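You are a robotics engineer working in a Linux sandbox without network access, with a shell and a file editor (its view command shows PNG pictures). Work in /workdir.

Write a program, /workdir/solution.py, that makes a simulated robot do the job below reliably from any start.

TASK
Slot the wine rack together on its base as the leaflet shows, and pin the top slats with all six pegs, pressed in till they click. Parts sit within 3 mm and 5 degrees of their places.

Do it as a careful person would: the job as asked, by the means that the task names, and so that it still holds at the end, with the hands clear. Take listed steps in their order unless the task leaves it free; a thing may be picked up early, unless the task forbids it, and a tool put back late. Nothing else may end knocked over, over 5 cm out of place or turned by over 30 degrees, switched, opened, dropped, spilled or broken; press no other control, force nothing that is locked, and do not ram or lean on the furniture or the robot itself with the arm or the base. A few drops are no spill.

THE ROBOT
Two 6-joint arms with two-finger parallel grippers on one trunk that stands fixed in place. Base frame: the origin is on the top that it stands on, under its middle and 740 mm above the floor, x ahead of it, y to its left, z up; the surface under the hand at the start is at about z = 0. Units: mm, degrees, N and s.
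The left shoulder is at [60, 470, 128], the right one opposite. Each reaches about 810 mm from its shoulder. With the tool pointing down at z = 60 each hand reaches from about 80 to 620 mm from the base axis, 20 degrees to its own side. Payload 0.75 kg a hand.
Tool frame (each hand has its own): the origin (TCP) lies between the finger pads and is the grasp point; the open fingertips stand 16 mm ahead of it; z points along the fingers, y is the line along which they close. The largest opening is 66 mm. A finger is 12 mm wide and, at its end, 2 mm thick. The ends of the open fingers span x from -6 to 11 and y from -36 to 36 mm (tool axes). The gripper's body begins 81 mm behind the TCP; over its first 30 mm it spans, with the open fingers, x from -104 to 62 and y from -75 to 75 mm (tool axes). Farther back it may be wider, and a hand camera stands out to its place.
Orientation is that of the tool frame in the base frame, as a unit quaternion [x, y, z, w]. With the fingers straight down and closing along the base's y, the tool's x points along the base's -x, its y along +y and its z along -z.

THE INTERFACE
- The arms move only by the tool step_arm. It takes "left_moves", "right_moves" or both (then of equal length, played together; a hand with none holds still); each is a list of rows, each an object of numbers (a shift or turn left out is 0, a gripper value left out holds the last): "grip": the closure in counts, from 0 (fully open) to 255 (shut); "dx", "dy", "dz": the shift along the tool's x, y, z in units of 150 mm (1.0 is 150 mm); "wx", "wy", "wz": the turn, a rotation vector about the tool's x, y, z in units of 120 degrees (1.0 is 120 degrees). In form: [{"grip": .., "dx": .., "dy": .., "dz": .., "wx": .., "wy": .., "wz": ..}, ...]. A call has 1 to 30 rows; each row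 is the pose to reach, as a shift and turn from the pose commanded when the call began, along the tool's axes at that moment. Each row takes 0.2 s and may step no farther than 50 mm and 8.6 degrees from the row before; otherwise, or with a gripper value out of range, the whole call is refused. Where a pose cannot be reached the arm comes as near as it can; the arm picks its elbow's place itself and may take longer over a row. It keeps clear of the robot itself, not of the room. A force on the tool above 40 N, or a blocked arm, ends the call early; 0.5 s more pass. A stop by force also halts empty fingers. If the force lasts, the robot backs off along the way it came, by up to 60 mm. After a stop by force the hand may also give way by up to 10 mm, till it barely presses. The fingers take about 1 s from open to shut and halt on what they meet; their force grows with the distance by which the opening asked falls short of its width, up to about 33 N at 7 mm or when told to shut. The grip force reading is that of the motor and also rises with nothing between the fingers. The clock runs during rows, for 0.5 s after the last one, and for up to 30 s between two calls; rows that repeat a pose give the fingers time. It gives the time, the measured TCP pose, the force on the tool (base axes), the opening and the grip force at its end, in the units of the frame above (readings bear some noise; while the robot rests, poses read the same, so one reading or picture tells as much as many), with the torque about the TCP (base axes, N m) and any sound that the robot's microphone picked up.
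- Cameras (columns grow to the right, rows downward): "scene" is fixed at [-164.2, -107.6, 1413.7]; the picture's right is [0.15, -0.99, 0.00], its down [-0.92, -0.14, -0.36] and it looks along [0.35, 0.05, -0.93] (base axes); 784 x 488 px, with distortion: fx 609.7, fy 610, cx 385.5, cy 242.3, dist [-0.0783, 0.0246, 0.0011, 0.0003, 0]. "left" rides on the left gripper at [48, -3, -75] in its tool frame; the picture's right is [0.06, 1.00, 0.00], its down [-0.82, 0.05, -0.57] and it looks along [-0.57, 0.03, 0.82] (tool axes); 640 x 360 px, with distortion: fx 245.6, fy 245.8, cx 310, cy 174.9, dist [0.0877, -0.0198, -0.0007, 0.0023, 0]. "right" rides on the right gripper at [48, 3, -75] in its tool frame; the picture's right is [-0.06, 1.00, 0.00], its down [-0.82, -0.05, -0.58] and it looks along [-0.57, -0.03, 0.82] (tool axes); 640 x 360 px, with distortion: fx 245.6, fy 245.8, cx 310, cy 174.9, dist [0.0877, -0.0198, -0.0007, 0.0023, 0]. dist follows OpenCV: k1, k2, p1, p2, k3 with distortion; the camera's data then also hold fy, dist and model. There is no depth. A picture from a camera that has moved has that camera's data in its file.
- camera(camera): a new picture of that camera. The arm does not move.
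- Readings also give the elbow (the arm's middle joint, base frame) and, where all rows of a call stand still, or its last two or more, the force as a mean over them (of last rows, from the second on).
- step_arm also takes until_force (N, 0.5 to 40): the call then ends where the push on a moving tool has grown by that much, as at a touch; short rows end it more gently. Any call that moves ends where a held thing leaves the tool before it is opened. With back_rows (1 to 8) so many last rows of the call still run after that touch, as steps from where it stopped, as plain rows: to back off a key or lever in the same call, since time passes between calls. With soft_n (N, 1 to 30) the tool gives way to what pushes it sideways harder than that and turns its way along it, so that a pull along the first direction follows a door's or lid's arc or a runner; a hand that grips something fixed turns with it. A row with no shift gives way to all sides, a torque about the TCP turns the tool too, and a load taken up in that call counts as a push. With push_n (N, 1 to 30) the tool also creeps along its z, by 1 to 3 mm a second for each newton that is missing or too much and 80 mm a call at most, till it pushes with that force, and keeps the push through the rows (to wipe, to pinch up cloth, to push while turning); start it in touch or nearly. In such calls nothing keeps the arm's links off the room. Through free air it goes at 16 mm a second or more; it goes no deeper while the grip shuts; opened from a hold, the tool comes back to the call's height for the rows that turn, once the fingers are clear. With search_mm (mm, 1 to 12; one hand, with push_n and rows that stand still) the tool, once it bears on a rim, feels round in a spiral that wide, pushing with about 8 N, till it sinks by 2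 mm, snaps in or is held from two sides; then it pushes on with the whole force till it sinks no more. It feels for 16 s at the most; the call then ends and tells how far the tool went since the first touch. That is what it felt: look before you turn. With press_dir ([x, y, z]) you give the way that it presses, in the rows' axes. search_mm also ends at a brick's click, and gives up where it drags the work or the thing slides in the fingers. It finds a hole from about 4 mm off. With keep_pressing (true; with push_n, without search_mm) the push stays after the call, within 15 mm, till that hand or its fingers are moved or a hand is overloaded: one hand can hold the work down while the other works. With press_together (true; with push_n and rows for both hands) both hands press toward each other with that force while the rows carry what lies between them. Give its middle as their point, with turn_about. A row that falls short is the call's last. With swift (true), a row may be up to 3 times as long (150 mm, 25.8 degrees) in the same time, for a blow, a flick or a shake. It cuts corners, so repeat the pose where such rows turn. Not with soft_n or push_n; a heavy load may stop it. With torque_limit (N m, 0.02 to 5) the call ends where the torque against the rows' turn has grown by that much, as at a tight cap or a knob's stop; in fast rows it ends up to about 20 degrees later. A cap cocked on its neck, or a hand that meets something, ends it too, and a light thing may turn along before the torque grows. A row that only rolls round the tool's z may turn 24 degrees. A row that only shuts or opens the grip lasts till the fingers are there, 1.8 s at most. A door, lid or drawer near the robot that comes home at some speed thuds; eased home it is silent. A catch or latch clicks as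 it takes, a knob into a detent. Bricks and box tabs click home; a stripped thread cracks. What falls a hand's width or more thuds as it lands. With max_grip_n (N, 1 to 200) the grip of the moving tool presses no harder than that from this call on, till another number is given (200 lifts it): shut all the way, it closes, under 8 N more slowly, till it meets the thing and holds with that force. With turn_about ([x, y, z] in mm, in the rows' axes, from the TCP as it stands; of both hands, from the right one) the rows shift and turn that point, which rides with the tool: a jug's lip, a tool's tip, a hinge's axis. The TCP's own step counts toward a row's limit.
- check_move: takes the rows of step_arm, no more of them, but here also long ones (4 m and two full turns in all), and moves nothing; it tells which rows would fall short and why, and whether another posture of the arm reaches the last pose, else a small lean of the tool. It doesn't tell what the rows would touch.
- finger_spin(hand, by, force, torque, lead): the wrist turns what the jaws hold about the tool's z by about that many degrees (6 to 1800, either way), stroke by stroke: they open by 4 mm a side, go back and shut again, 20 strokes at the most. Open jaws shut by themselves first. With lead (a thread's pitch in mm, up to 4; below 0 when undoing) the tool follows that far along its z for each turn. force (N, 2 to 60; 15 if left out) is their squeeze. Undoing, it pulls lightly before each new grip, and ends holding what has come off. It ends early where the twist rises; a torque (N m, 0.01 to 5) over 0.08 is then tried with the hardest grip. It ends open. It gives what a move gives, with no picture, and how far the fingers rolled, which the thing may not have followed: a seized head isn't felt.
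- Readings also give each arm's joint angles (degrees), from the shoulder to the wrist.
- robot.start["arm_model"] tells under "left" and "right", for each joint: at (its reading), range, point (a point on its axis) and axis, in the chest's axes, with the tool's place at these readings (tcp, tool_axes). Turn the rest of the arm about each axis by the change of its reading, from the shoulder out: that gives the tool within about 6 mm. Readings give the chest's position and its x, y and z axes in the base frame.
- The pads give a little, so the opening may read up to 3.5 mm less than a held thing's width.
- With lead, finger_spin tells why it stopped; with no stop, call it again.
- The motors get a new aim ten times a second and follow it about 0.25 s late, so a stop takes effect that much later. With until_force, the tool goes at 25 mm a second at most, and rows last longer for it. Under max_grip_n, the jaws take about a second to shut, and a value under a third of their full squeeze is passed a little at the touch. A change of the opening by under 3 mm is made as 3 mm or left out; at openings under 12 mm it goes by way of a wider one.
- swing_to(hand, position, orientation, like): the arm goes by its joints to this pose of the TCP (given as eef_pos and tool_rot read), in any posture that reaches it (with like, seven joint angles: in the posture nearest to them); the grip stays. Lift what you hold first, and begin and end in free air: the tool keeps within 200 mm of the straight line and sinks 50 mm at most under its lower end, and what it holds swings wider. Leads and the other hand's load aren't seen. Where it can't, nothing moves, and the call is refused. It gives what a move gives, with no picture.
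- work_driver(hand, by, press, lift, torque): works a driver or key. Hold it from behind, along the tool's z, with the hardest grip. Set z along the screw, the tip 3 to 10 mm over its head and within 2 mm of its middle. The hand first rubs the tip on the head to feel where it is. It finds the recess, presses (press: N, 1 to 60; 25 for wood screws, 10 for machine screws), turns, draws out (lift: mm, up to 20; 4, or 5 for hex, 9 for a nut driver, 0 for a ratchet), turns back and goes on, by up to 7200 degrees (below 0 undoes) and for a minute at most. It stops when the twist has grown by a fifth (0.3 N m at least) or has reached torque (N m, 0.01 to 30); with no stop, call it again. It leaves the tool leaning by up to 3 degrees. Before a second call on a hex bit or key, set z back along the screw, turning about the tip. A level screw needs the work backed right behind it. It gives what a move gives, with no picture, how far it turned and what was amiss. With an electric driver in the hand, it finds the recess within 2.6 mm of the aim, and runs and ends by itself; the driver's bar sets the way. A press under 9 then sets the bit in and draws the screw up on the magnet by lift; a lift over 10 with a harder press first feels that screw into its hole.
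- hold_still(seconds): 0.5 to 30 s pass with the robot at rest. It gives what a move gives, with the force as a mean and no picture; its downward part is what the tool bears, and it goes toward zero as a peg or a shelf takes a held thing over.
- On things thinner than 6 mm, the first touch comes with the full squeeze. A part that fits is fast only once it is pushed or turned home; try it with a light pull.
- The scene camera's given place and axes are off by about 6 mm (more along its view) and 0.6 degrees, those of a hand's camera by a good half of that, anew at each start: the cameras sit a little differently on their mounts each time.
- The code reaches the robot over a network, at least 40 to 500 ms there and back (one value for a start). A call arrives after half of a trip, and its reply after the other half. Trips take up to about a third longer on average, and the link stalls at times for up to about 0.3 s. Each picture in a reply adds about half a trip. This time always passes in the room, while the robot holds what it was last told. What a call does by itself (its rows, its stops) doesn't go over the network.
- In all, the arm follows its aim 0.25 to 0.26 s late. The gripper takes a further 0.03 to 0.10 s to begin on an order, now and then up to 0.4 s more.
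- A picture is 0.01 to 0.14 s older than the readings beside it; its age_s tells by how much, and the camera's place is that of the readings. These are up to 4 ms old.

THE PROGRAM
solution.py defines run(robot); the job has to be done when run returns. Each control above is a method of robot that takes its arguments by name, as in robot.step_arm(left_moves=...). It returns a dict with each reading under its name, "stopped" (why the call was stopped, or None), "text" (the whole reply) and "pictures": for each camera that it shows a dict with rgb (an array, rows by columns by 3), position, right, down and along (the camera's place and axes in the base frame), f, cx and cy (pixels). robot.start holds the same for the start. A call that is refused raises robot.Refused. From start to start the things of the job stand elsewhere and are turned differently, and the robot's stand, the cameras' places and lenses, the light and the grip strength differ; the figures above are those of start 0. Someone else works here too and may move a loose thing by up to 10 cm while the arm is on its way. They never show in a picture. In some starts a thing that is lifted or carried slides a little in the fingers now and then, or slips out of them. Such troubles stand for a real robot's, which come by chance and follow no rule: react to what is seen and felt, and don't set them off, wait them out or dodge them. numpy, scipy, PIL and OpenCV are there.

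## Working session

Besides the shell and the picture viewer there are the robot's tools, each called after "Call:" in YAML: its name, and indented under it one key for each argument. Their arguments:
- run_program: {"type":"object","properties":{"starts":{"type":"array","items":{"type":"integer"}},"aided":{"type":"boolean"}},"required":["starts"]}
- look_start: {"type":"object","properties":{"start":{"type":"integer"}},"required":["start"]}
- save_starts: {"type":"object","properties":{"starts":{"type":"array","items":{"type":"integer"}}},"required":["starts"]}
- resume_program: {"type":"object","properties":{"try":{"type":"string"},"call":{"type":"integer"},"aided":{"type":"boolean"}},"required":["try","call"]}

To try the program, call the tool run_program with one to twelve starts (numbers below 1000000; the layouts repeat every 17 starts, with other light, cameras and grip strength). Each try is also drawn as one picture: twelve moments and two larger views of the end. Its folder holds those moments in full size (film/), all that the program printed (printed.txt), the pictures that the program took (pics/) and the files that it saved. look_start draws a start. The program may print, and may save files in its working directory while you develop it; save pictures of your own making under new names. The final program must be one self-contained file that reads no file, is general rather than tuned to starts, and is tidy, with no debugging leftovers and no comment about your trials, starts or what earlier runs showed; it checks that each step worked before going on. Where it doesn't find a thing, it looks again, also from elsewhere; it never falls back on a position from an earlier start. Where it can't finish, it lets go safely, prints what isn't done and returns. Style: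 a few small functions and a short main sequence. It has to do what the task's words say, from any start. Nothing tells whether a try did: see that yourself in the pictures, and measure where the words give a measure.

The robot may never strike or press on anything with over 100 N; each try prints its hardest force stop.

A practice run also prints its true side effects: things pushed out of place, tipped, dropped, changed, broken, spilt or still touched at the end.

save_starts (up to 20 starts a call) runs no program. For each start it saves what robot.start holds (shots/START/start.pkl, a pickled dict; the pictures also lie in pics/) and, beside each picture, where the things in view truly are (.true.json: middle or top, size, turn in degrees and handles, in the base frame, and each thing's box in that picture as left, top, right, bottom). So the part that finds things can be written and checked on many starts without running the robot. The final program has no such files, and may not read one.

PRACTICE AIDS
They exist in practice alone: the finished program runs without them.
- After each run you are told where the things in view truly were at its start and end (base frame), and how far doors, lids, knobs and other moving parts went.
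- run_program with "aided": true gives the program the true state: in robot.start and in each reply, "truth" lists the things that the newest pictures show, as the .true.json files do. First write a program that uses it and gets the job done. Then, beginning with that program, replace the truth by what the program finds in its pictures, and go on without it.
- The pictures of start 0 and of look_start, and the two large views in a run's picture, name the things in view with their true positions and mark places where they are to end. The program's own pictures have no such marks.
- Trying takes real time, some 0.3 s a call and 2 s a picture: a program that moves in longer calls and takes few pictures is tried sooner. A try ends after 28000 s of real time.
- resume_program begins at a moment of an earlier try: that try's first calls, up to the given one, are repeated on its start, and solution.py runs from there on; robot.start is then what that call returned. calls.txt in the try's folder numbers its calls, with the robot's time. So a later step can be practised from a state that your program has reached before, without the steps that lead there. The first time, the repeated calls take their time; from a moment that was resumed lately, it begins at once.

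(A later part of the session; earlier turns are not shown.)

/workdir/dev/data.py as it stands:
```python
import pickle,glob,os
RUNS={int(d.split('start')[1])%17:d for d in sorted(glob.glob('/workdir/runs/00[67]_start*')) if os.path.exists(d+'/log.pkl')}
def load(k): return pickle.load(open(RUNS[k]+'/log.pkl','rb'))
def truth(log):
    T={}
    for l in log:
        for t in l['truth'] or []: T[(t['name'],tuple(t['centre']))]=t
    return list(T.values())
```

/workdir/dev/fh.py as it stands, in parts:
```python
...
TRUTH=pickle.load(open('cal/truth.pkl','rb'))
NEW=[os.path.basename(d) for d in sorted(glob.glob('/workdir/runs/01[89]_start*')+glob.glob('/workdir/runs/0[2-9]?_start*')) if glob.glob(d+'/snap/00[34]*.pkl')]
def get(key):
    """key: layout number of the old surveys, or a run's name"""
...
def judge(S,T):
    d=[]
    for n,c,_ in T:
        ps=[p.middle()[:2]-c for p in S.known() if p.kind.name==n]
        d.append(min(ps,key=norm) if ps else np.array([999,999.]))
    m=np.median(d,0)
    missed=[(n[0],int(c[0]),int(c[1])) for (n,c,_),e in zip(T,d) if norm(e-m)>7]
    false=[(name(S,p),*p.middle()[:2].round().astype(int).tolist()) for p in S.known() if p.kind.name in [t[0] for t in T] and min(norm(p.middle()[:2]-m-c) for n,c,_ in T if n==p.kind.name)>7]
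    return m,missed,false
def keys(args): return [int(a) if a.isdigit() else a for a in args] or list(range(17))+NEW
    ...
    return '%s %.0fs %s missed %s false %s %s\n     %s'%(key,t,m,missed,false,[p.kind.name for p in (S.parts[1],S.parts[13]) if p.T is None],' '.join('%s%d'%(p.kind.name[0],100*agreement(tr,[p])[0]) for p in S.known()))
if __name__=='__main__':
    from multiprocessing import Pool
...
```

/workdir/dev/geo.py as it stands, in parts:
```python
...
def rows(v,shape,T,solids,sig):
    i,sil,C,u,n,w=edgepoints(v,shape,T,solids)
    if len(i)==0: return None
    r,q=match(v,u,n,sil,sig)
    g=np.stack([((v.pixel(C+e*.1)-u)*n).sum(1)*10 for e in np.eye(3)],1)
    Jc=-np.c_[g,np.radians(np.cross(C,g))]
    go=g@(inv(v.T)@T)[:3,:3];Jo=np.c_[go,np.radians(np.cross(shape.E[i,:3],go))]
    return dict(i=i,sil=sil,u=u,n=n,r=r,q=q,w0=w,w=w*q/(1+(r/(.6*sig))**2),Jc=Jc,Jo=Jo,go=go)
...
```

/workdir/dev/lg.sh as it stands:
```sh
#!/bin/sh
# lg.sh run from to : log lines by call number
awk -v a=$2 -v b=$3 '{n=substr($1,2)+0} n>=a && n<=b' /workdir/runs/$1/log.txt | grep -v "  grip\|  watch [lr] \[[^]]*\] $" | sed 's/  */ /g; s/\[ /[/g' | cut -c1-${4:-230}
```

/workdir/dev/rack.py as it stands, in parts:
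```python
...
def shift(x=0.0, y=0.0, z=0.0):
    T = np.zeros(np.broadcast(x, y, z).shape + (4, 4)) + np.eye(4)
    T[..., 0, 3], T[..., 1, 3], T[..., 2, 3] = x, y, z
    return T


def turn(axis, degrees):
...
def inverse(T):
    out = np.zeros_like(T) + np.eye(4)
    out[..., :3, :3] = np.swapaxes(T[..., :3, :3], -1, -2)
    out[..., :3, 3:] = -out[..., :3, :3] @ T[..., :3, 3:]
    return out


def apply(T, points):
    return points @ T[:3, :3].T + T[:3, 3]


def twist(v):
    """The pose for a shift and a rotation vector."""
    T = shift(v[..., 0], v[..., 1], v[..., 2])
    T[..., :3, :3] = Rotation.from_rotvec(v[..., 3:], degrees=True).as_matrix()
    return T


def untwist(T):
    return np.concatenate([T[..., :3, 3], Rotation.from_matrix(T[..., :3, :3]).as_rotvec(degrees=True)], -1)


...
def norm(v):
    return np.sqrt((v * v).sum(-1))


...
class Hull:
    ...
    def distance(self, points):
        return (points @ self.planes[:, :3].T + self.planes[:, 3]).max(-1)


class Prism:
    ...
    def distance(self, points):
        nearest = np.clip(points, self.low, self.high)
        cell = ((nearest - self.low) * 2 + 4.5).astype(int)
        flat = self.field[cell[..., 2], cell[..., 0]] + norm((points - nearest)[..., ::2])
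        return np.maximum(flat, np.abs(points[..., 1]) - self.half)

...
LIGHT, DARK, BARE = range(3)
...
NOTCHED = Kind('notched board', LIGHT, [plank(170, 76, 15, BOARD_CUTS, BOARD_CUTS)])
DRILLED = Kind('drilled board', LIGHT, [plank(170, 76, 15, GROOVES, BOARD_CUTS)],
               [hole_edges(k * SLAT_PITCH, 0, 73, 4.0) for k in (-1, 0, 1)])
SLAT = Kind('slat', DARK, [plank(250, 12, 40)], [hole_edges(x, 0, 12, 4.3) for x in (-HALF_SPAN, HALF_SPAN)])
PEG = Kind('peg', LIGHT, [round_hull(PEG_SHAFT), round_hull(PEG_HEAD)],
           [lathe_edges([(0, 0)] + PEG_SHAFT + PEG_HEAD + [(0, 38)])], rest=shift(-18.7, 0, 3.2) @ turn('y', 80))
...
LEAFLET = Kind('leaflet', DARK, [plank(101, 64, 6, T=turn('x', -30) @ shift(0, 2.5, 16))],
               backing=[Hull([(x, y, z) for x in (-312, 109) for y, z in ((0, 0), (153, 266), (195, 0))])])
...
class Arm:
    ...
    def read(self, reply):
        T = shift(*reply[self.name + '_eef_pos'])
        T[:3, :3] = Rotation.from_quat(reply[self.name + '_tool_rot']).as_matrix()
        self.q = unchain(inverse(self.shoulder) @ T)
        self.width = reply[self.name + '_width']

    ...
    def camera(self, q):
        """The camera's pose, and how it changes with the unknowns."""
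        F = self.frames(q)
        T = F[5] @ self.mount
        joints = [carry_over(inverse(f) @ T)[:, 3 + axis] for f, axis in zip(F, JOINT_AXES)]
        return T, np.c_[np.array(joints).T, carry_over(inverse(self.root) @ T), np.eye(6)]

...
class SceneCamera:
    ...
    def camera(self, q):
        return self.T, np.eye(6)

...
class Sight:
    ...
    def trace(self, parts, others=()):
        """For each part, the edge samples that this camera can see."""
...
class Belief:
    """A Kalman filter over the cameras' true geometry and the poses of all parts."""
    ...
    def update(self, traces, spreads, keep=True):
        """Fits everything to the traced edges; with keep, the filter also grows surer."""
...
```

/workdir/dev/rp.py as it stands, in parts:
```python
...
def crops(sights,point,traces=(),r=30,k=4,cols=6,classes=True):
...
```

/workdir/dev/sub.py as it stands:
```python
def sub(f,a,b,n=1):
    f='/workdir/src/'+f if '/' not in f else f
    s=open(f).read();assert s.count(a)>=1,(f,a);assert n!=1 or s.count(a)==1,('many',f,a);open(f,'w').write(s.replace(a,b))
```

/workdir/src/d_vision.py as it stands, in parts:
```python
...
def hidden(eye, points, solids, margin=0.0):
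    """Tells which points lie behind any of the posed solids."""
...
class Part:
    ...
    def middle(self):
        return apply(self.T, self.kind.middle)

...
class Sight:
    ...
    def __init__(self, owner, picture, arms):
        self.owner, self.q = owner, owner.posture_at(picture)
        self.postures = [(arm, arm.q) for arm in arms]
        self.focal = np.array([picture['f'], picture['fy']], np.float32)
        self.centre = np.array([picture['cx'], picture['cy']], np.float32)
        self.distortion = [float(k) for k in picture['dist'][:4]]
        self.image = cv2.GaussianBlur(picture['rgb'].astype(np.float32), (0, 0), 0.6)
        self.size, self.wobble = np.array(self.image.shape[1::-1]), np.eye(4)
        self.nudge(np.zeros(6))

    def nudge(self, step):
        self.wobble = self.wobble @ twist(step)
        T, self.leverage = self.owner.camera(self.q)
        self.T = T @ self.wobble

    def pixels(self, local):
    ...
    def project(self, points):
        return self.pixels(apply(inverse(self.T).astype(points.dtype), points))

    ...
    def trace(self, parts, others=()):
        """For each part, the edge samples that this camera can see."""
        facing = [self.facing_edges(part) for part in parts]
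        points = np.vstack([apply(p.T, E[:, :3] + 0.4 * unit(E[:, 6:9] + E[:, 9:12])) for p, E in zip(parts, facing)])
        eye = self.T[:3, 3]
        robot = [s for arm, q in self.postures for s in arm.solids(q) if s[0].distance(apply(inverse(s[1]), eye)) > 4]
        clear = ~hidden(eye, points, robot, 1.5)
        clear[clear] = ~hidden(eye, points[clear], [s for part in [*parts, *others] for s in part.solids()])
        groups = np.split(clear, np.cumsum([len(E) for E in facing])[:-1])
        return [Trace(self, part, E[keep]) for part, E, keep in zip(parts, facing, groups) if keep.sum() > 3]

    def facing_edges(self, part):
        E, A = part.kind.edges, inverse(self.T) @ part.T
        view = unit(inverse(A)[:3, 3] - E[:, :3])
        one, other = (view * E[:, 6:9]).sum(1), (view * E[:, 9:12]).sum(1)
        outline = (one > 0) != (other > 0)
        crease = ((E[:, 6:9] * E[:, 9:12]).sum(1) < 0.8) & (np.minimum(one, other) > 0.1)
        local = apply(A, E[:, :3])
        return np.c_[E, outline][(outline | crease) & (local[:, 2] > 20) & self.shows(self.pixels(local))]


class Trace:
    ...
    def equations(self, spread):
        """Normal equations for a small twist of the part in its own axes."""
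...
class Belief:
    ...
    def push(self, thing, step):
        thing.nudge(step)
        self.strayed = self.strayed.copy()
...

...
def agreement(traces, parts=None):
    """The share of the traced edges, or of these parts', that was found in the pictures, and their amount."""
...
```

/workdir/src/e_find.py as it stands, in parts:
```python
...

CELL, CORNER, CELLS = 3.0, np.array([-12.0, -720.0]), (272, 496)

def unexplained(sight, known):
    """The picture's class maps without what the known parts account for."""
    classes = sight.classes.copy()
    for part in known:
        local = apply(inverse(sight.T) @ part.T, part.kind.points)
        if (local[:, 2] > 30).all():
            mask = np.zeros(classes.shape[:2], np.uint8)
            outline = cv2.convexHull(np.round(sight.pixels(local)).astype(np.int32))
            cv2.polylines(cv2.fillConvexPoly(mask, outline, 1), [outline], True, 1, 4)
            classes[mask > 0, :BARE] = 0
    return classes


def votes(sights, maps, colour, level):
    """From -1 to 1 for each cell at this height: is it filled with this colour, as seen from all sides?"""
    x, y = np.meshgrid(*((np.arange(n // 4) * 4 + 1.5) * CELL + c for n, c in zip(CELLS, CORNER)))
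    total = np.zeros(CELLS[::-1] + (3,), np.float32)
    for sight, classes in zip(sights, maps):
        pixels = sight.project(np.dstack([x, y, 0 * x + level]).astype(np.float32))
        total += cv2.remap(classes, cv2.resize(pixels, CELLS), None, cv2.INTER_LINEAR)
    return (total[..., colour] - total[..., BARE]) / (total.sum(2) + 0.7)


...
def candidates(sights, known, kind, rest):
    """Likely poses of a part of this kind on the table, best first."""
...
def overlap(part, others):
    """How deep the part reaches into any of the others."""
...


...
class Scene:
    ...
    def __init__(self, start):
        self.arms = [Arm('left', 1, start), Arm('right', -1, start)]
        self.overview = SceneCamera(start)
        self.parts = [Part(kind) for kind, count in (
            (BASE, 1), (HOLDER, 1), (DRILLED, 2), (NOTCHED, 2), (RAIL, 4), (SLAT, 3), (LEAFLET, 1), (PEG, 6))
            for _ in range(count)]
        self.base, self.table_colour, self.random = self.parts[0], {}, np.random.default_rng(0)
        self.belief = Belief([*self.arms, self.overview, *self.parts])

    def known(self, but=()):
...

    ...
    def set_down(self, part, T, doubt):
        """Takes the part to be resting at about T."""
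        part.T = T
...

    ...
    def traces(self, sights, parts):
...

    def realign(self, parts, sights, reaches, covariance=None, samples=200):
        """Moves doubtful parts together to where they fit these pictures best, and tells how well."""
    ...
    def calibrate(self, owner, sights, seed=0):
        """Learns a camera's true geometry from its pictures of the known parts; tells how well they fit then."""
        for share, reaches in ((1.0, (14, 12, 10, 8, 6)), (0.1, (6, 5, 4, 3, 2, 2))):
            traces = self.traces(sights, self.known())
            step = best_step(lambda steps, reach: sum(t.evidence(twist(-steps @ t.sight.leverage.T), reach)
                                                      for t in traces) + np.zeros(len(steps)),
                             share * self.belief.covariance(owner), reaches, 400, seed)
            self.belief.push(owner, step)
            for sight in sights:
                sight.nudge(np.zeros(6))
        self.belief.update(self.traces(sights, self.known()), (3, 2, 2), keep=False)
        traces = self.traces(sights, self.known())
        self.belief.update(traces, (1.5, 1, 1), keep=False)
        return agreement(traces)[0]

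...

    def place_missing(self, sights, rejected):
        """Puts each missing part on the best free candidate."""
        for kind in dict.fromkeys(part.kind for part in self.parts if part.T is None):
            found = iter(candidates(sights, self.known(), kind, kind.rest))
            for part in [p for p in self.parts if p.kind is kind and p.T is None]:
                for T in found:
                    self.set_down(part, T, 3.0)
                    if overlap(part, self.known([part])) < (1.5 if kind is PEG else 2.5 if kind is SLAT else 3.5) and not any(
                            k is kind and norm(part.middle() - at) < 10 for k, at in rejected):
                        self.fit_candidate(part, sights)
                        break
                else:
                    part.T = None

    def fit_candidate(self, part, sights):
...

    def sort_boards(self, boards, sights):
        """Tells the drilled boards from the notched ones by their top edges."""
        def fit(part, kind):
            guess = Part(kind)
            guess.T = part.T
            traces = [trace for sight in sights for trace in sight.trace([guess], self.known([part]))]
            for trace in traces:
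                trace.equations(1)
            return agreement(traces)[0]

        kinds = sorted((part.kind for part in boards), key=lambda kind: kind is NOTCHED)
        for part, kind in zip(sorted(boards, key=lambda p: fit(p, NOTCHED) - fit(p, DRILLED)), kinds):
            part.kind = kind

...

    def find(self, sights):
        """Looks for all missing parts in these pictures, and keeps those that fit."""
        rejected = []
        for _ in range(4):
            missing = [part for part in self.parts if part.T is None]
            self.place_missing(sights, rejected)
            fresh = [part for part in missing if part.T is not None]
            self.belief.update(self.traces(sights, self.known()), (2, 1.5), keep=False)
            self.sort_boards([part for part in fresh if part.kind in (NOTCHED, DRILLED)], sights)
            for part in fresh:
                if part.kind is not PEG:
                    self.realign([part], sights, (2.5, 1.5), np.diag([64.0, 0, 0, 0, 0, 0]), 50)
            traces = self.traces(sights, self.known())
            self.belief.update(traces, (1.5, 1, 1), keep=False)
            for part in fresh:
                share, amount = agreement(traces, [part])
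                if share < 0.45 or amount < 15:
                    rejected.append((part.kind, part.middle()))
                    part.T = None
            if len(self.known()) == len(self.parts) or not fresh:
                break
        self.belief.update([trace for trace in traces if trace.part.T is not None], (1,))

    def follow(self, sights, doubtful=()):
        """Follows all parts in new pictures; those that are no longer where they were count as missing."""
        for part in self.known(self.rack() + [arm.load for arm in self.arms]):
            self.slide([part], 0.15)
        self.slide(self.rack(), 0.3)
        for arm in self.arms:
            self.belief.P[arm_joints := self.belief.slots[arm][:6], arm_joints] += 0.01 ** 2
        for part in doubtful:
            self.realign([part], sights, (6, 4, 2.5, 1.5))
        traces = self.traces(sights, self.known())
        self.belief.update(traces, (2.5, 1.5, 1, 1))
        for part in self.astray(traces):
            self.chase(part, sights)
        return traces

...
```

View /tmp/p.png

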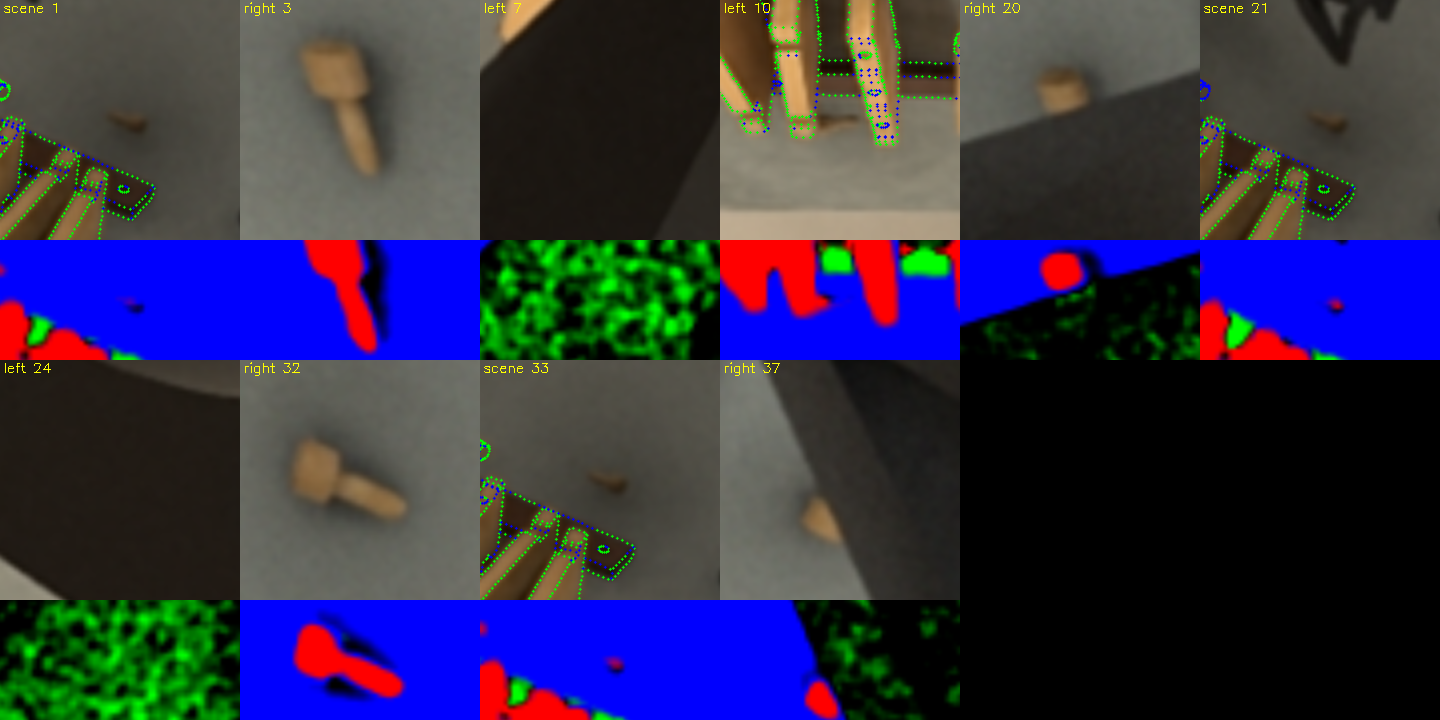

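```bash
cd /workdir; ./e <<'E'
from sub import sub
sub('d_vision.py','''        self.nudge(np.zeros(6))

    def nudge(self, step):
        self.wobble = self.wobble @ twist(step)
        T, self.leverage = self.owner.camera(self.q)
''','''        self.refresh()

    def nudge(self, step):
        self.wobble = self.wobble @ twist(step)
        self.refresh()

    def refresh(self):
        T, self.leverage = self.owner.camera(self.q)
''')
sub('d_vision.py','''        """For each part, the edge samples that this camera can see."""
''','''        """For each part, the edge samples that this camera can see."""
        self.refresh()
''')
sub('d_vision.py','''        robot = [s for arm, q in self.postures for s in arm.solids(q) if s[0].distance(apply(inverse(s[1]), eye)) > 4]
        clear = ~hidden(eye, points, robot, 1.5)
''','''        clear = ~hidden(eye, points, self.robot_solids(), 1.5)
''')
sub('d_vision.py','''    def facing_edges(self, part):''','''    def robot_solids(self):
        solids = [solid for arm, q in self.postures for solid in arm.solids(q)]
        return [(hull, T) for hull, T in solids if hull.distance(apply(inverse(T), self.T[:3, 3])) > 4]

    def silhouette(self, points):
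        """A mask of the pixels that a convex thing covers."""
        local, mask = apply(inverse(self.T), points), np.zeros(self.image.shape[:2], np.uint8)
        if (local[:, 2] > 10).any():
            outline = cv2.convexHull(np.round(self.pixels(local[local[:, 2] > 10])).astype(np.int32))
            cv2.polylines(cv2.fillConvexPoly(mask, outline, 1), [outline], True, 1, 4)
        return mask > 0

    def facing_edges(self, part):''')
sub('e_find.py','''            self.belief.push(owner, step)
            for sight in sights:
                sight.nudge(np.zeros(6))
''','''            self.belief.push(owner, step)
''')
sub('h_robot.py','''        sight.nudge(np.zeros(6))
''','')
sub('e_find.py','''CELL, CORNER, CELLS = 3.0, np.array([-12.0, -720.0]), (272, 496)''','''CELL, CORNER, CELLS = 3.0, np.array([-12.0, -696.0]), (268, 464)''')
sub('e_find.py','''    """The picture's class maps without what the known parts account for."""
    classes = sight.classes.copy()
    for part in known:
        local = apply(inverse(sight.T) @ part.T, part.kind.points)
        if (local[:, 2] > 30).all():
            mask = np.zeros(classes.shape[:2], np.uint8)
            outline = cv2.convexHull(np.round(sight.pixels(local)).astype(np.int32))
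            cv2.polylines(cv2.fillConvexPoly(mask, outline, 1), [outline], True, 1, 4)
            classes[mask > 0, :BARE] = 0
    return classes
''','''    """The picture's class maps without what the robot and the known parts account for."""
    sight.refresh()
    classes = sight.classes.copy()
    for part in known:
        classes[sight.silhouette(apply(part.T, part.kind.points)), :BARE] = 0
    for hull, T in sight.robot_solids():
        classes[sight.silhouette(apply(T, hull.corners))] = 0
    return classes
''')
sub('e_find.py','''        pixels = sight.project(np.dstack([x, y, 0 * x + level]).astype(np.float32))
        total += cv2.remap(classes, cv2.resize(pixels, CELLS), None, cv2.INTER_LINEAR)
    return (total[..., colour] - total[..., BARE]) / (total.sum(2) + 0.7)
''','''        local = apply(inverse(sight.T), np.dstack([x, y, 0 * x + level])).astype(np.float32)
        sharpness = cv2.resize(np.minimum(sight.focal[0] / norm(local), 1) * (local[..., 2] > 0), CELLS)[..., None]
        total += sharpness * cv2.remap(classes, cv2.resize(sight.pixels(local), CELLS), None, cv2.INTER_LINEAR)
    return (total[..., colour] - total[..., BARE]) / (total.sum(2) + 0.4)
''')
E
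cd dev; cat > f2.py <<'E'
from fh import *
# statistics of peg candidates once the large parts are known
def one(key):
    S,sights,T=get(key);pegs=S.parts[14:];S.parts=S.parts[:14];S.find(sights);m,missed,false=judge(S,[t for t in T if t[0]!='peg'])
    out=['%s %s %s'%(key,missed,false)];P=np.array([t[1] for t in T if t[0]=='peg'])+m
    p=pegs[0];rows=[]
    for drop in (None,4):
      if drop: S.parts[drop].T=None
      for Tc in candidates(sights,S.known(),PEG,PEG.rest)[:12]:
        S.set_down(p,Tc,3.0)
        if overlap(p,S.known())>1.5: continue
        S.fit_candidate(p,sights);sc=S.realign([p],sights,(1.5,),samples=32);tr=S.traces(sights,[p])
        for t in tr: t.equations(1)
        sh,am=agreement(tr);d=norm(P-p.middle()[:2]).min()
        if not(drop and d<8): rows.append('%s%.2f/%.2f/%d'%('' if d<8 else 'F' if not drop else 'X',sc,sh,am))
    return out[0]+'\n    '+' '.join(rows)
if __name__=='__main__':
    from multiprocessing import Pool
    with Pool(2,maxtasksperchild=1) as P:
        for r in P.imap(one,keys(sys.argv[1:])): print(r,flush=True)
E
sed -i "s#if glob.glob(d+'/snap/00\[34\]\*.pkl')#if glob.glob(d+'/snap/00*.pkl')#" fh.py
time python3 f2.py 6 13 14 15 16 1 018_start{34,36,38,39,40,42,43,45}
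```

```text
6 [] []
    1.01/0.70/180 0.95/0.68/140 1.02/0.79/239 0.96/0.71/185 1.00/0.74/179 0.69/0.69/122 0.57/0.39/140 0.92/0.64/186 0.67/0.60/239 F0.45/0.27/226 0.60/0.59/123 0.57/0.65/83 X0.43/0.30/176 X0.45/0.27/226 X0.28/0.34/110
13 [] []
    0.84/0.65/210 0.86/0.68/176 0.90/0.67/173 0.57/0.55/128 0.85/0.67/176 0.86/0.65/176 0.79/0.66/193 0.77/0.63/194 0.78/0.63/194 0.47/0.52/130 0.71/0.60/189 F0.08/0.11/86 X0.35/0.27/289 X0.21/0.18/291 X0.26/0.23/208
14 [] []
    1.02/0.75/255 0.92/0.69/324 0.99/0.65/253 0.97/0.71/208 0.87/0.63/154 F0.46/0.40/266 0.96/0.66/251 0.92/0.68/208 0.83/0.58/157 0.77/0.61/157 F0.36/0.31/181 X0.46/0.40/266 X0.35/0.23/185 X0.45/0.30/298 X0.43/0.31/195
15 [] []
    1.01/0.70/230 0.85/0.68/164 0.63/0.66/257 0.98/0.65/258 0.85/0.63/174 0.62/0.61/258 0.81/0.69/132 F0.42/0.35/251 0.91/0.61/228 0.81/0.64/173 F0.37/0.34/141 X0.42/0.35/251 X0.23/0.24/266 X0.37/0.34/141
16 [] []
    0.88/0.70/238 0.81/0.73/156 1.00/0.69/190 0.79/0.74/200 0.81/0.73/155 0.99/0.68/191 0.76/0.69/201 F0.49/0.35/233 0.75/0.68/201 F0.46/0.44/245 0.72/0.62/238 0.70/0.64/237 X0.49/0.35/233 X0.46/0.44/245 X0.27/0.26/221
1 [] []
    1.00/0.59/261 0.90/0.76/206 0.75/0.66/145 0.85/0.64/129 0.86/0.70/210 0.79/0.71/214 0.80/0.60/204 F0.47/0.29/285 0.76/0.57/129 0.85/0.68/212 0.75/0.67/145 0.71/0.63/213 X0.47/0.29/285 X0.49/0.28/217 X0.51/0.39/223
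018_start34 [] []
    1.02/0.77/228 0.89/0.74/209 0.94/0.75/168 0.89/0.65/196 0.93/0.74/182 0.96/0.74/139 1.01/0.75/228 0.90/0.70/171 0.87/0.75/212 0.79/0.69/209 0.96/0.73/139 0.67/0.46/199 X0.36/0.23/206
018_start36 [] []
    0.93/0.74/194 1.02/0.69/198 1.00/0.73/188 0.84/0.74/208 0.79/0.75/135 0.78/0.71/135 0.89/0.71/193 1.00/0.73/197 0.83/0.72/207 0.87/0.63/190 F0.49/0.41/214 0.76/0.60/190 X0.32/0.31/297
018_start38 [] []
    1.01/0.78/202 1.08/0.65/260 0.81/0.73/216 0.89/0.79/207 0.98/0.76/197 0.87/0.69/142 0.97/0.76/197 0.85/0.76/209 0.97/0.77/201 0.73/0.76/215 0.70/0.61/214 0.62/0.48/137 X0.45/0.43/119
018_start39 [] []
    0.82/0.71/204 0.76/0.62/174 0.91/0.64/213 0.83/0.72/174 0.80/0.65/216 0.79/0.67/173 0.80/0.71/175 0.75/0.66/175 0.80/0.62/203 0.76/0.73/177 0.63/0.56/150 0.59/0.62/154 X0.31/0.31/275 X0.29/0.30/323
018_start40 [] []
    1.04/0.71/181 0.99/0.72/204 0.93/0.75/231 1.02/0.68/180 0.69/0.72/129 0.81/0.53/204 0.73/0.67/108 0.93/0.77/230 0.48/0.49/127 F0.42/0.29/228 0.72/0.53/110 0.42/0.65/112 X0.39/0.35/235 X0.32/0.29/208
018_start42 [] []
    1.02/0.71/152 0.96/0.59/255 0.87/0.65/169 0.81/0.66/152 0.86/0.71/164 0.92/0.76/153 0.89/0.75/154 0.65/0.32/166 0.83/0.70/161 0.74/0.55/151 0.90/0.64/264 F-0.01/0.10/80 X0.29/0.26/322
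018_start43 [] []
    0.95/0.73/176 1.03/0.68/205 0.84/0.74/155 0.86/0.73/164 0.86/0.76/140 0.82/0.66/164 1.04/0.65/206 0.60/0.44/162 0.86/0.77/140 0.85/0.72/165 0.92/0.69/176 0.81/0.71/153
018_start45 [] []
    0.81/0.64/164 0.95/0.73/186 0.80/0.71/198 0.89/0.72/200 0.87/0.62/182 0.76/0.71/199 0.94/0.65/275 0.95/0.72/186 0.56/0.45/207 0.78/0.67/162 F0.39/0.31/272 0.93/0.65/273 X0.39/0.31/272
real	2m21.634s
user	4m36.694s
sys	0m2.180s
```

```bash
cd /workdir; ./e <<'E'
from sub import sub
import re
s=open('/workdir/src/e_find.py').read()
a=s.index('    def place_missing(');b=s.index('    def sort_boards(')
s=s[:a]+'''    def place_missing(self, missing, sights, rejected):
        """Puts each missing part on the best free candidate."""
        for kind in dict.fromkeys(part.kind for part in missing):
            found = iter(candidates(sights, self.known(), kind, kind.rest))
            for part in [part for part in missing if part.kind is kind]:
                if not any(self.try_candidate(part, T, sights, rejected) for T in found):
                    part.T = None

    def try_candidate(self, part, T, sights, rejected):
        part.T, small, fits = T, part.kind is PEG, []
        if any(kind is part.kind and norm(part.middle() - at) < 10 for kind, at in rejected):
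            return False
        if overlap(part, self.known([part])) > (2.5 if small or part.kind is SLAT else 3.5):
            return False
        about = shift(*part.middle())
        for T in [T] + [about @ turn('z', 180) @ inverse(about) @ T] * small:
            self.set_down(part, T, 6.0 if part.kind in (PEG, LEAFLET) else 2.5)
            fits.append((self.realign([part], sights, (4, 2.5, 1.5)), part.T))
        fit, T = max(fits, key=lambda fit: fit[0])
        self.set_down(part, T, 3.0)
        return not small or fit > 0.4 and overlap(part, self.known([part])) < 2.5

'''+s[b:]
a=s.index('    def find(');b=s.index('    def follow(')
s=s[:a]+'''    def find(self, sights):
        """Looks for all missing parts in these pictures: first the large ones, then the pegs."""
        traces = []
        for small in (False, True):
            rejected = list(self.phantoms)
            for _ in range(4):
                missing = [part for part in self.parts if part.T is None and (part.kind is PEG) == small]
                self.place_missing(missing, sights, rejected)
                fresh = [part for part in missing if part.T is not None]
                if not fresh:
                    break
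                traces = self.fit_fresh(fresh, sights)
                for part in fresh:
                    share, amount = agreement(traces, [part])
                    if share < (0.53 if small else 0.45) or amount < 15:
                        rejected.append((part.kind, part.middle()))
                        part.T = None
        self.belief.update([trace for trace in traces if trace.part.T is not None], (1,))

    def fit_fresh(self, fresh, sights):
        self.belief.update(self.traces(sights, self.known()), (2, 1.5), keep=False)
        self.sort_boards([part for part in fresh if part.kind in (NOTCHED, DRILLED)], sights)
        for part in fresh:
            if part.kind is not PEG:
                self.realign([part], sights, (2.5, 1.5), np.diag([64.0, 0, 0, 0, 0, 0]), 50)
        traces = self.traces(sights, self.known())
        self.belief.update(traces, (1.5, 1, 1), keep=False)
        return traces

'''+s[b:]
open('/workdir/src/e_find.py','w').write(s)
sub('e_find.py','''        self.belief = Belief([*self.arms, self.overview, *self.parts])''','''        self.belief, self.phantoms = Belief([*self.arms, self.overview, *self.parts]), []''')
E
cd dev; sed -i 's/norm(e-m)>7/norm(e-m)>9/; s/t\[0\])>7\]/t[0])>9]/; s/kind.name)>7\]/kind.name)>9]/' fh.py; time python3 fh.py | cut -c1-130
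```

```text
0 14s [-1.1  0.1] missed [] false [] []
     b85 p79 d83 n82 d82 n85 r87 r85 r83 r87 s79 s95 s93 l85 p70 p76 p76 p78 p79 p80
1 14s [3.4 0.4] missed [] false [] []
     b79 p79 n88 d77 n83 d79 r88 r89 r83 r83 s93 s94 s90 l74 p65 p76 p68 p65 p73 p73
2 14s [-0.95290134 -0.61660547] missed [] false [] []
     b77 p72 n84 n86 d76 d77 r82 r84 r86 r88 s85 s90 s88 l78 p78 p76 p74 p63 p69 p62
3 14s [ 7.78385171 -0.42976267] missed [] false [] []
     b83 p80 n87 n84 d80 d80 r88 r84 r83 r86 s95 s91 s90 l79 p76 p77 p71 p77 p74 p73
4 14s [ 0.53038822 -3.3291654 ] missed [] false [] []
     b81 p81 d79 n87 d81 n86 r84 r83 r88 r86 s80 s86 s82 l83 p70 p79 p71 p72 p69 p76
5 14s [ 3.07497659 -0.79485756] missed [] false [] []
     b76 p79 n83 d82 n87 d83 r85 r90 r86 r85 s95 s93 s91 l78 p72 p75 p75 p71 p74 p61
6 14s [0.27473362 2.14747963] missed [] false [] []
     b88 p81 d81 d81 n81 n84 r82 r86 r84 r86 s86 s76 s85 l75 p77 p68 p78 p70 p70 p66
7 13s [1.06663159 1.15391185] missed [] false [] []
     b80 p81 n89 n87 d80 d83 r81 r84 r86 r85 s86 s79 s86 l88 p67 p67 p65 p80 p71 p75
8 15s [-0.62028526  2.41010116] missed [] false [] []
     b87 p90 n85 n82 d75 d73 r84 r86 r88 r80 s91 s89 s87 l77 p84 p68 p68 p76 p82 p72
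9 14s [-0.34197774 -0.77951793] missed [] false [] []
     b83 p83 n85 d79 d80 n84 r84 r85 r89 r87 s85 s90 s85 l74 p74 p74 p78 p77 p72 p74
10 14s [ 0.40236094 -0.06081149] missed [] false [] []
     b82 p91 n83 d79 d80 n87 r86 r86 r86 r86 s79 s86 s90 l84 p67 p75 p60 p64 p73 p75
11 14s [0.87723257 3.26822028] missed [] false [] []
     b81 p78 n82 d80 d76 n82 r86 r85 r85 r83 s95 s98 s78 l85 p69 p78 p74 p73 p67 p60
12 15s [ 1.44745432 -1.30313276] missed [] false [] []
     b79 p75 n86 d80 n88 d81 r85 r88 r85 r85 s86 s89 s85 l82 p76 p80 p73 p71 p72 p67
13 14s [ 0.58513583 -0.65586423] missed [] false [] []
     b80 p80 n87 n84 d78 d79 r75 r83 r86 r83 s88 s82 s73 l81 p74 p70 p73 p70 p68 p65
14 14s [ 2.86073348 -0.16107846] missed [] false [] []
     b82 p79 d75 d79 n86 n88 r86 r86 r84 r86 s83 s92 s94 l79 p77 p70 p68 p74 p65 p61
15 14s [ 1.79638926 -3.32008892] missed [] false [] []
     b82 p86 n83 d80 d79 n87 r88 r82 r84 r82 s93 s97 s85 l85 p70 p68 p68 p63 p65 p70
16 14s [ 2.60855211 -0.98932671] missed [] false [] []
     b76 p88 n84 d83 n86 d81 r87 r89 r82 r84 s93 s84 s65 l79 p71 p74 p72 p74 p69 p65
018_start34 14s [-1.02536909  1.06035621] missed [] false [] []
     b85 p84 n85 d80 n86 d79 r86 r84 r88 r84 s84 s93 s90 l79 p81 p78 p76 p64 p73 p75
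018_start36 18s [-1.4011779  -0.94855687] missed [] false [] []
     b74 p78 n84 n86 d78 d78 r83 r78 r84 r71 s90 s95 s55 l78 p73 p75 p78 p73 p74 p63
018_start37 17s [ 7.40948098 -2.62118342] missed [] false [] []
     b85 p79 n86 n84 d79 d79 r85 r83 r82 r85 s94 s86 s92 l77 p79 p76 p69 p67 p73 p75
018_start38 20s [-0.46410549  0.21445016] missed [] false [] []
     b83 p84 d81 d84 n84 n86 r86 r86 r86 r86 s89 s85 s72 l77 p77 p65 p79 p79 p76 p73
018_start39 20s [6.30613067 1.16012685] missed [] false [] []
     b78 p72 d78 n82 d80 n84 r84 r86 r88 r82 s93 s91 s87 l83 p65 p73 p69 p72 p71 p64
018_start40 19s [ 0.05412702 -0.83606283] missed [] false [] []
     b89 p84 d81 n82 d82 n84 r83 r87 r86 r87 s90 s76 s91 l80 p80 p72 p77 p72 p65 p66
018_start41 21s [ 2.64989045 -0.2105485 ] missed [] false [] []
     b81 p77 n84 n89 d79 d81 r83 r84 r81 r82 s83 s74 s89 l81 p77 p77 p62 p74 p66 p69
018_start42 20s [-0.24599726  2.68238319] missed [] false [] []
     b76 p86 n85 n82 d75 d75 r81 r77 r73 r72 s86 s90 s72 l78 p77 p66 p72 p66 p73 p76
018_start43 19s [-0.38925301 -2.71761615] missed [] false [] []
     b80 p79 n83 n85 d75 d73 r81 r80 r81 r82 s74 s85 s88 l75 p76 p68 p76 p73 p75 p64
018_start44 21s [1.70705575 0.16659943] missed [] false [] []
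     b85 p90 d82 n84 n88 d81 r87 r87 r86 r86 s85 s87 s84 l84 p74 p73 p76 p73 p74 p73
018_start45 20s [-0.88501714  2.23640307] missed [] false [] []
     b80 p82 n81 d76 n80 d72 r87 r86 r85 r84 s95 s91 s75 l72 p72 p76 p76 p75 p64 p66
018_start46 19s [ 2.51525009 -2.01264234] missed [] false [] []
     b84 p80 n87 n86 d79 d80 r89 r89 r83 r86 s84 s96 s89 l87 p79 p81 p77 p78 p70 p74
real	7m50.031s
user	8m9.261s
sys	0m4.340s
```

```bash
cd /workdir/dev; cat > f1.py <<'E'
from fh import *
S,sights,T=get('018_start36');S.find(sights)
tr=S.traces(sights,S.known());p=S.parts[12];print(p.middle(),untwist(p.T),[t for t in T if 'slat' in t[0]])
crops(sights,p.middle(),tr,r=75,k=2,cols=5)
E
python3 f1.py; grep -a "LOST" ../runs/018_start*/log.txt | cut -c1-200
```

```text
[501.5 390.8   6. ] [501.5 390.8  -0.   -0.    0.   86.9] [('slat', [121.0, 142.0], -111.0), ('slat', [502.0, 390.0], -93.0), ('slat', [337.0, -394.0], 133.0)]
../runs/018_start36/log.txt:[109 177s]   look l:0.89 s:0.78 | s12 LOST(0.35/87)
../runs/018_start36/log.txt:[150 242s]   look l:0.86 s:0.76 | s12 LOST(0.34/87)
../runs/018_start36/log.txt:[166 276s]   look l:0.91 s:0.75 | s12 LOST(0.33/87)
../runs/018_start39/log.txt:[238 403s]   look l:0.67 s:0.81 | p18 LOST(0.00/41)
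../runs/018_start39/log.txt:[320 534s]   look r:0.57 | b0 [-0.   0.2  0. ] 0.32/26 ; p19 LOST(0.00/48)
../runs/018_start40/log.txt:[798 1307s]   look l:0.14 s:0.67 | s11 [ 0. -0. -0.] 0.44/68 ; p18 LOST(0.21/75)
../runs/018_start40/log.txt:[813 1333s]   look l:0.11 s:0.67 | s11 [ 0.  0. -0.] 0.43/68 ; p18 LOST(0.18/76)
../runs/018_start40/log.txt:[829 1363s]   look l:0.11 s:0.68 | s11 [-0. -0.  0.] 0.43/68 ; p18 LOST(0.18/76)
../runs/018_start40/log.txt:[866 1434s]   look l:0.04 s:0.68 | s11 [ 0.  0. -0.] 0.45/68 ; p18 LOST(0.11/85)
../runs/018_start40/log.txt:[883 1467s]   look l:0.12 s:0.67 | s11 [ 0. -0.  0.] 0.44/68 ; p18 LOST(0.18/87)
../runs/018_start40/log.txt:[899 1499s]   look l:0.05 s:0.68 | s11 [ 0. -0. -0.] 0.45/68 ; p18 LOST(0.13/76)
../runs/018_start40/log.txt:[914 1526s]   look l:0.15 s:0.68 | s11 [ 0.  0. -0.] 0.43/68 ; p18 LOST(0.22/76)
../runs/018_start40/log.txt:[929 1553s]   look l:0.11 s:0.67 | s11 [ 0.  0. -0.] 0.42/68 ; p18 LOST(0.17/75)
../runs/018_start40/log.txt:[944 1581s]   look l:0.13 s:0.68 | s11 [ 0.   0.1 -0. ] 0.44/68 ; p18 LOST(0.19/76)
../runs/018_start40/log.txt:[989 1670s]   look l:0.06 s:0.68 | s11 [ 0. -0.  0.] 0.43/68 ; p18 LOST(0.13/86)
../runs/018_start40/log.txt:[1006 1704s]   look l:0.10 s:0.68 | s11 [-0. -0.  0.] 0.45/68 ; p18 LOST(0.17/85)
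../runs/018_start40/log.txt:[1023 1738s]   look l:0.13 s:0.69 | s11 [0. 0. 0.] 0.45/68 ; p18 LOST(0.20/88)
../runs/018_start42/log.txt:[266 445s]   look s:0.67 | r6 LOST(0.21/80)
../runs/018_start43/log.txt:[236 389s]   look r:0.75 l:0.61 | d5 [ 0.9 -0.5  0.1] 0.61/337 ; p14 LOST(0.00/56) ; p15 LOST(0.00/36) ; inhand [-0.7 -0.3 -0.1  0.3  0.2 -0.2] ; feet [ 0.3  0.2 28.8  0.3 
../runs/018_start43/log.txt:[341 556s]   look l:0.65 r:0.78 | s10 [-0.7  1.2  0.9] 0.96/244 ; p15 [0.1 0.  0. ] 0.47/28 ; p16 LOST(0.20/29) ; inhand [ 1.  -0.8 -1.3 -0.5 -0.1 -0.2] ; feet [ 1.3  1.5 3
../runs/018_start45/log.txt:[287 551s]   look r:0.73 l:0.74 | d3 [-0.7 -0.1  0.1] 0.69/317 ; l13 [0.1 0.4 0. ] 0.40/35 ; p18 LOST(0.01/39) ; inhand [ 0.4  0.  -0.6  0.4  0.4 -0.1] ; feet [ 2.   1.6 26
```

View /tmp/p.png

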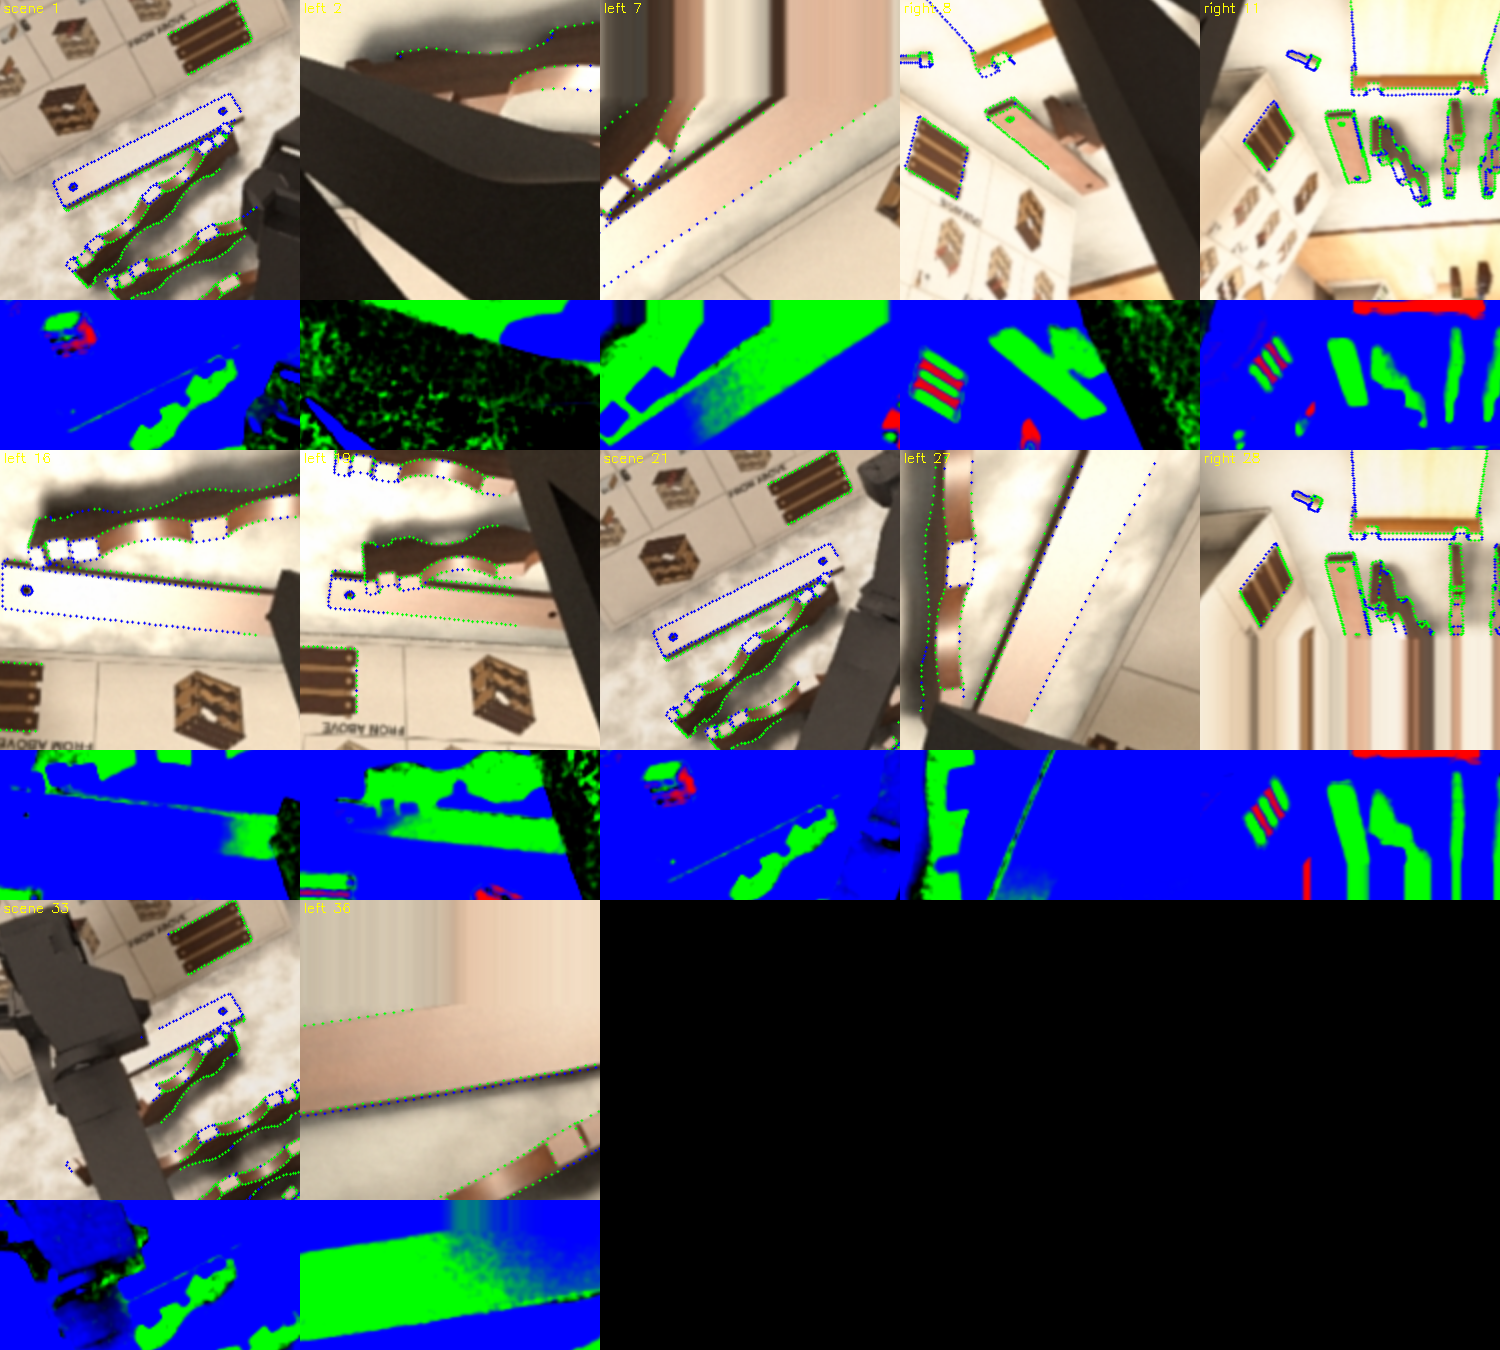

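```bash
cd /workdir; dev/lg.sh 018_start45 135 185 200 | cut -c1-200; echo; grep -a "TEXT" runs/018_start*/log.txt | grep -av snap | cut -c1-420
```

```text
[137 274s] look r:0.77 l:0.80 | n5 [-0.5 -0.1 0.3] 0.88/251 ; inhand [0.7 0.1 -0.4 0.5 -0. -0.2] ; feet [1.4 -0.1 30.8 1.4 0.1 31. ]
[138 277s] straight r d [1.1 -0.9 -14.9] err [0.7 0.2 0.1] [0.4 -0. -0. ] F [3.8 8.9 0.6] 
[140 277s] look r:0.75 l:0.79 | n5 [-0.1 -0.2 -0. ] 0.88/244 ; inhand [0.7 0. -0.3 0.6 0.1 -0.2] ; feet [-0.5 0.4 16. -0.5 0.4 16.2]
[141 279s] straight r d [-0.7 -0.1 -4.1] err [0.3 -0.8 -2.5] [0.1 -0.1 0.1] F [4.3 8.7 0.6] 
[142 280s] straight r d [-0.3 0.8 2.5] err [0. -0.7 -0.6] [0.1 -0. 0.2] F [-1.1 -1.7 -2.9] 
[143 282s] straight r d [-0. 0.7 0.6] err [0.4 0.5 1. ] [-0.2 -0.1 0.2] F [-1.4 -3.1 -3.4] 
[144 283s] straight r d [-0.4 -0.5 -1. ] err [-0.6 -1.1 -2.6] [0.1 0.1 0.2] F [0.2 -0.2 -1.3] 
[145 285s] straight r d [0.6 1.1 2.6] err [0.2 -0.2 0.5] [0. 0. 0.2] F [-3.8 -6.8 -2.7] 
[146 287s] straight r d [-0.2 0.2 -14. ] err [0.5 0.4 2.4] [0. -0. 0.1] F [0. -0.6 3.7] CONTACT
[148 287s] look r:0.76 l:0.79 | n5 [0.1 -0.1 -0.7] 0.87/213 ; inhand [0.4 0.1 0.4 1. 0.2 -0.2] ; feet [-0.4 0.2 0.1 -0.4 -0.2 0.3]
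[150 292s] straight r d [-0.1 -0.3 50. ] err [0.1 0.7 0.7] [-0.2 -0.1 0.1] F [-2.4 -3.7 -2.9] 
[152 292s] look r:0.80 l:0.81 | n5 [-0.3 -0.2 1.4] 0.91/287 ; feet [-0.3 0.5 -0.2 -0.3 0.2 -0. ]
[152 292s] CARRY left n2 [257.1 -168.5 38. ] -> [336.8 172. 97.9] slot cost 3.3 lean 30/30 at [-2.8 -0. 60.6] cpu 44
[153 297s] travel r [268.3 -436.6 312.1] err [-1.8 0. 1.2]
[156 306s] travel l [256.4 -151.5 104.3] err [-0.6 0.7 -1.2]
[158 306s] look l:0.78 s:0.81 | 
[159 310s] straight l d [0.5 -20. -43.3] err [0.3 -0.1 0.8] [-0.1 -0. -0.1] F [-3.5 10.8 0.6] CONTACT
[161 313s] straight l d [0. 0. 30.] err [1.2 -1. 5.1] [-0.4 -0.4 0.2] F [-2.8 7.7 -2.5] 
[161 313s] PRINT Trying again: the notched board is not in the hand
[163 317s] straight l d [-0.5 19.5 44.6] err [0.1 0.3 -1.4] [0.2 -0. -0.2] F [3.7 -10.7 0.9] 
[164 322s] travel l [270.8 445.6 311.1] err [1.1 0.4 -0.4]
[167 322s] find n2?
[174 339s] find n2?
[175 349s] travel l [269.8 443.2 309.9] err [0.1 -1.9 -1.6]
[176 354s] travel r [271.3 -435.7 309.4] err [1.3 1. -1.4]
[181 361s] find n2[262 -168]
[181 361s] CARRY left n2 [262.1 -168.2 38.1] -> [337. 171.9 97.8] slot cost 3.3 lean 30/30 at [-2.8 -0. 60.6] cpu 58
[182 367s] travel r [270.1 -437. 308.9] err [0. -0.4 -1.9]
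[184 371s] travel l [261.2 -151.7 104.9] err [-0.7 0.4 -0.7]

runs/018_start41/log.txt:[422 712s] TEXT ["right hand out of reach, approached as far as the arm can: row 7 (row 7: the arm would meet the robot's body; short by 5.0 mm and 0.0 degrees)"]
runs/018_start42/log.txt:[181 298s] TEXT ["left hand out of reach, approached as far as the arm can: row 5 (row 5: the arm would meet the robot's body; short by 10.0 mm and 0.0 degrees)"]
runs/018_start42/log.txt:[250 409s] TEXT ['left hand out of reach, approached as far as the arm can: row 1 (row 1: the arm is stretched; short by 3.0 mm and 0.0 degrees)']
runs/018_start42/log.txt:[252 410s] TEXT ['left hand out of reach, approached as far as the arm can: row 1 (row 1: the arm is stretched; short by 40.0 mm and 1.0 degrees)']
runs/018_start42/log.txt:[261 443s] TEXT ['left hand out of reach, approached as far as the arm can: row 8 (row 8: the arm is stretched; short by 6.0 mm and 0.0 degrees)']
runs/018_start42/log.txt:[264 445s] TEXT ['left hand out of reach, approached as far as the arm can: row 1 (row 1: the arm is stretched; short by 48.0 mm and 0.0 degrees)']
runs/018_start42/log.txt:[267 447s] TEXT ['left hand out of reach, approached as far as the arm can: row 1 (row 1: the arm is stretched; short by 42.0 mm and 2.0 degrees)']
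```

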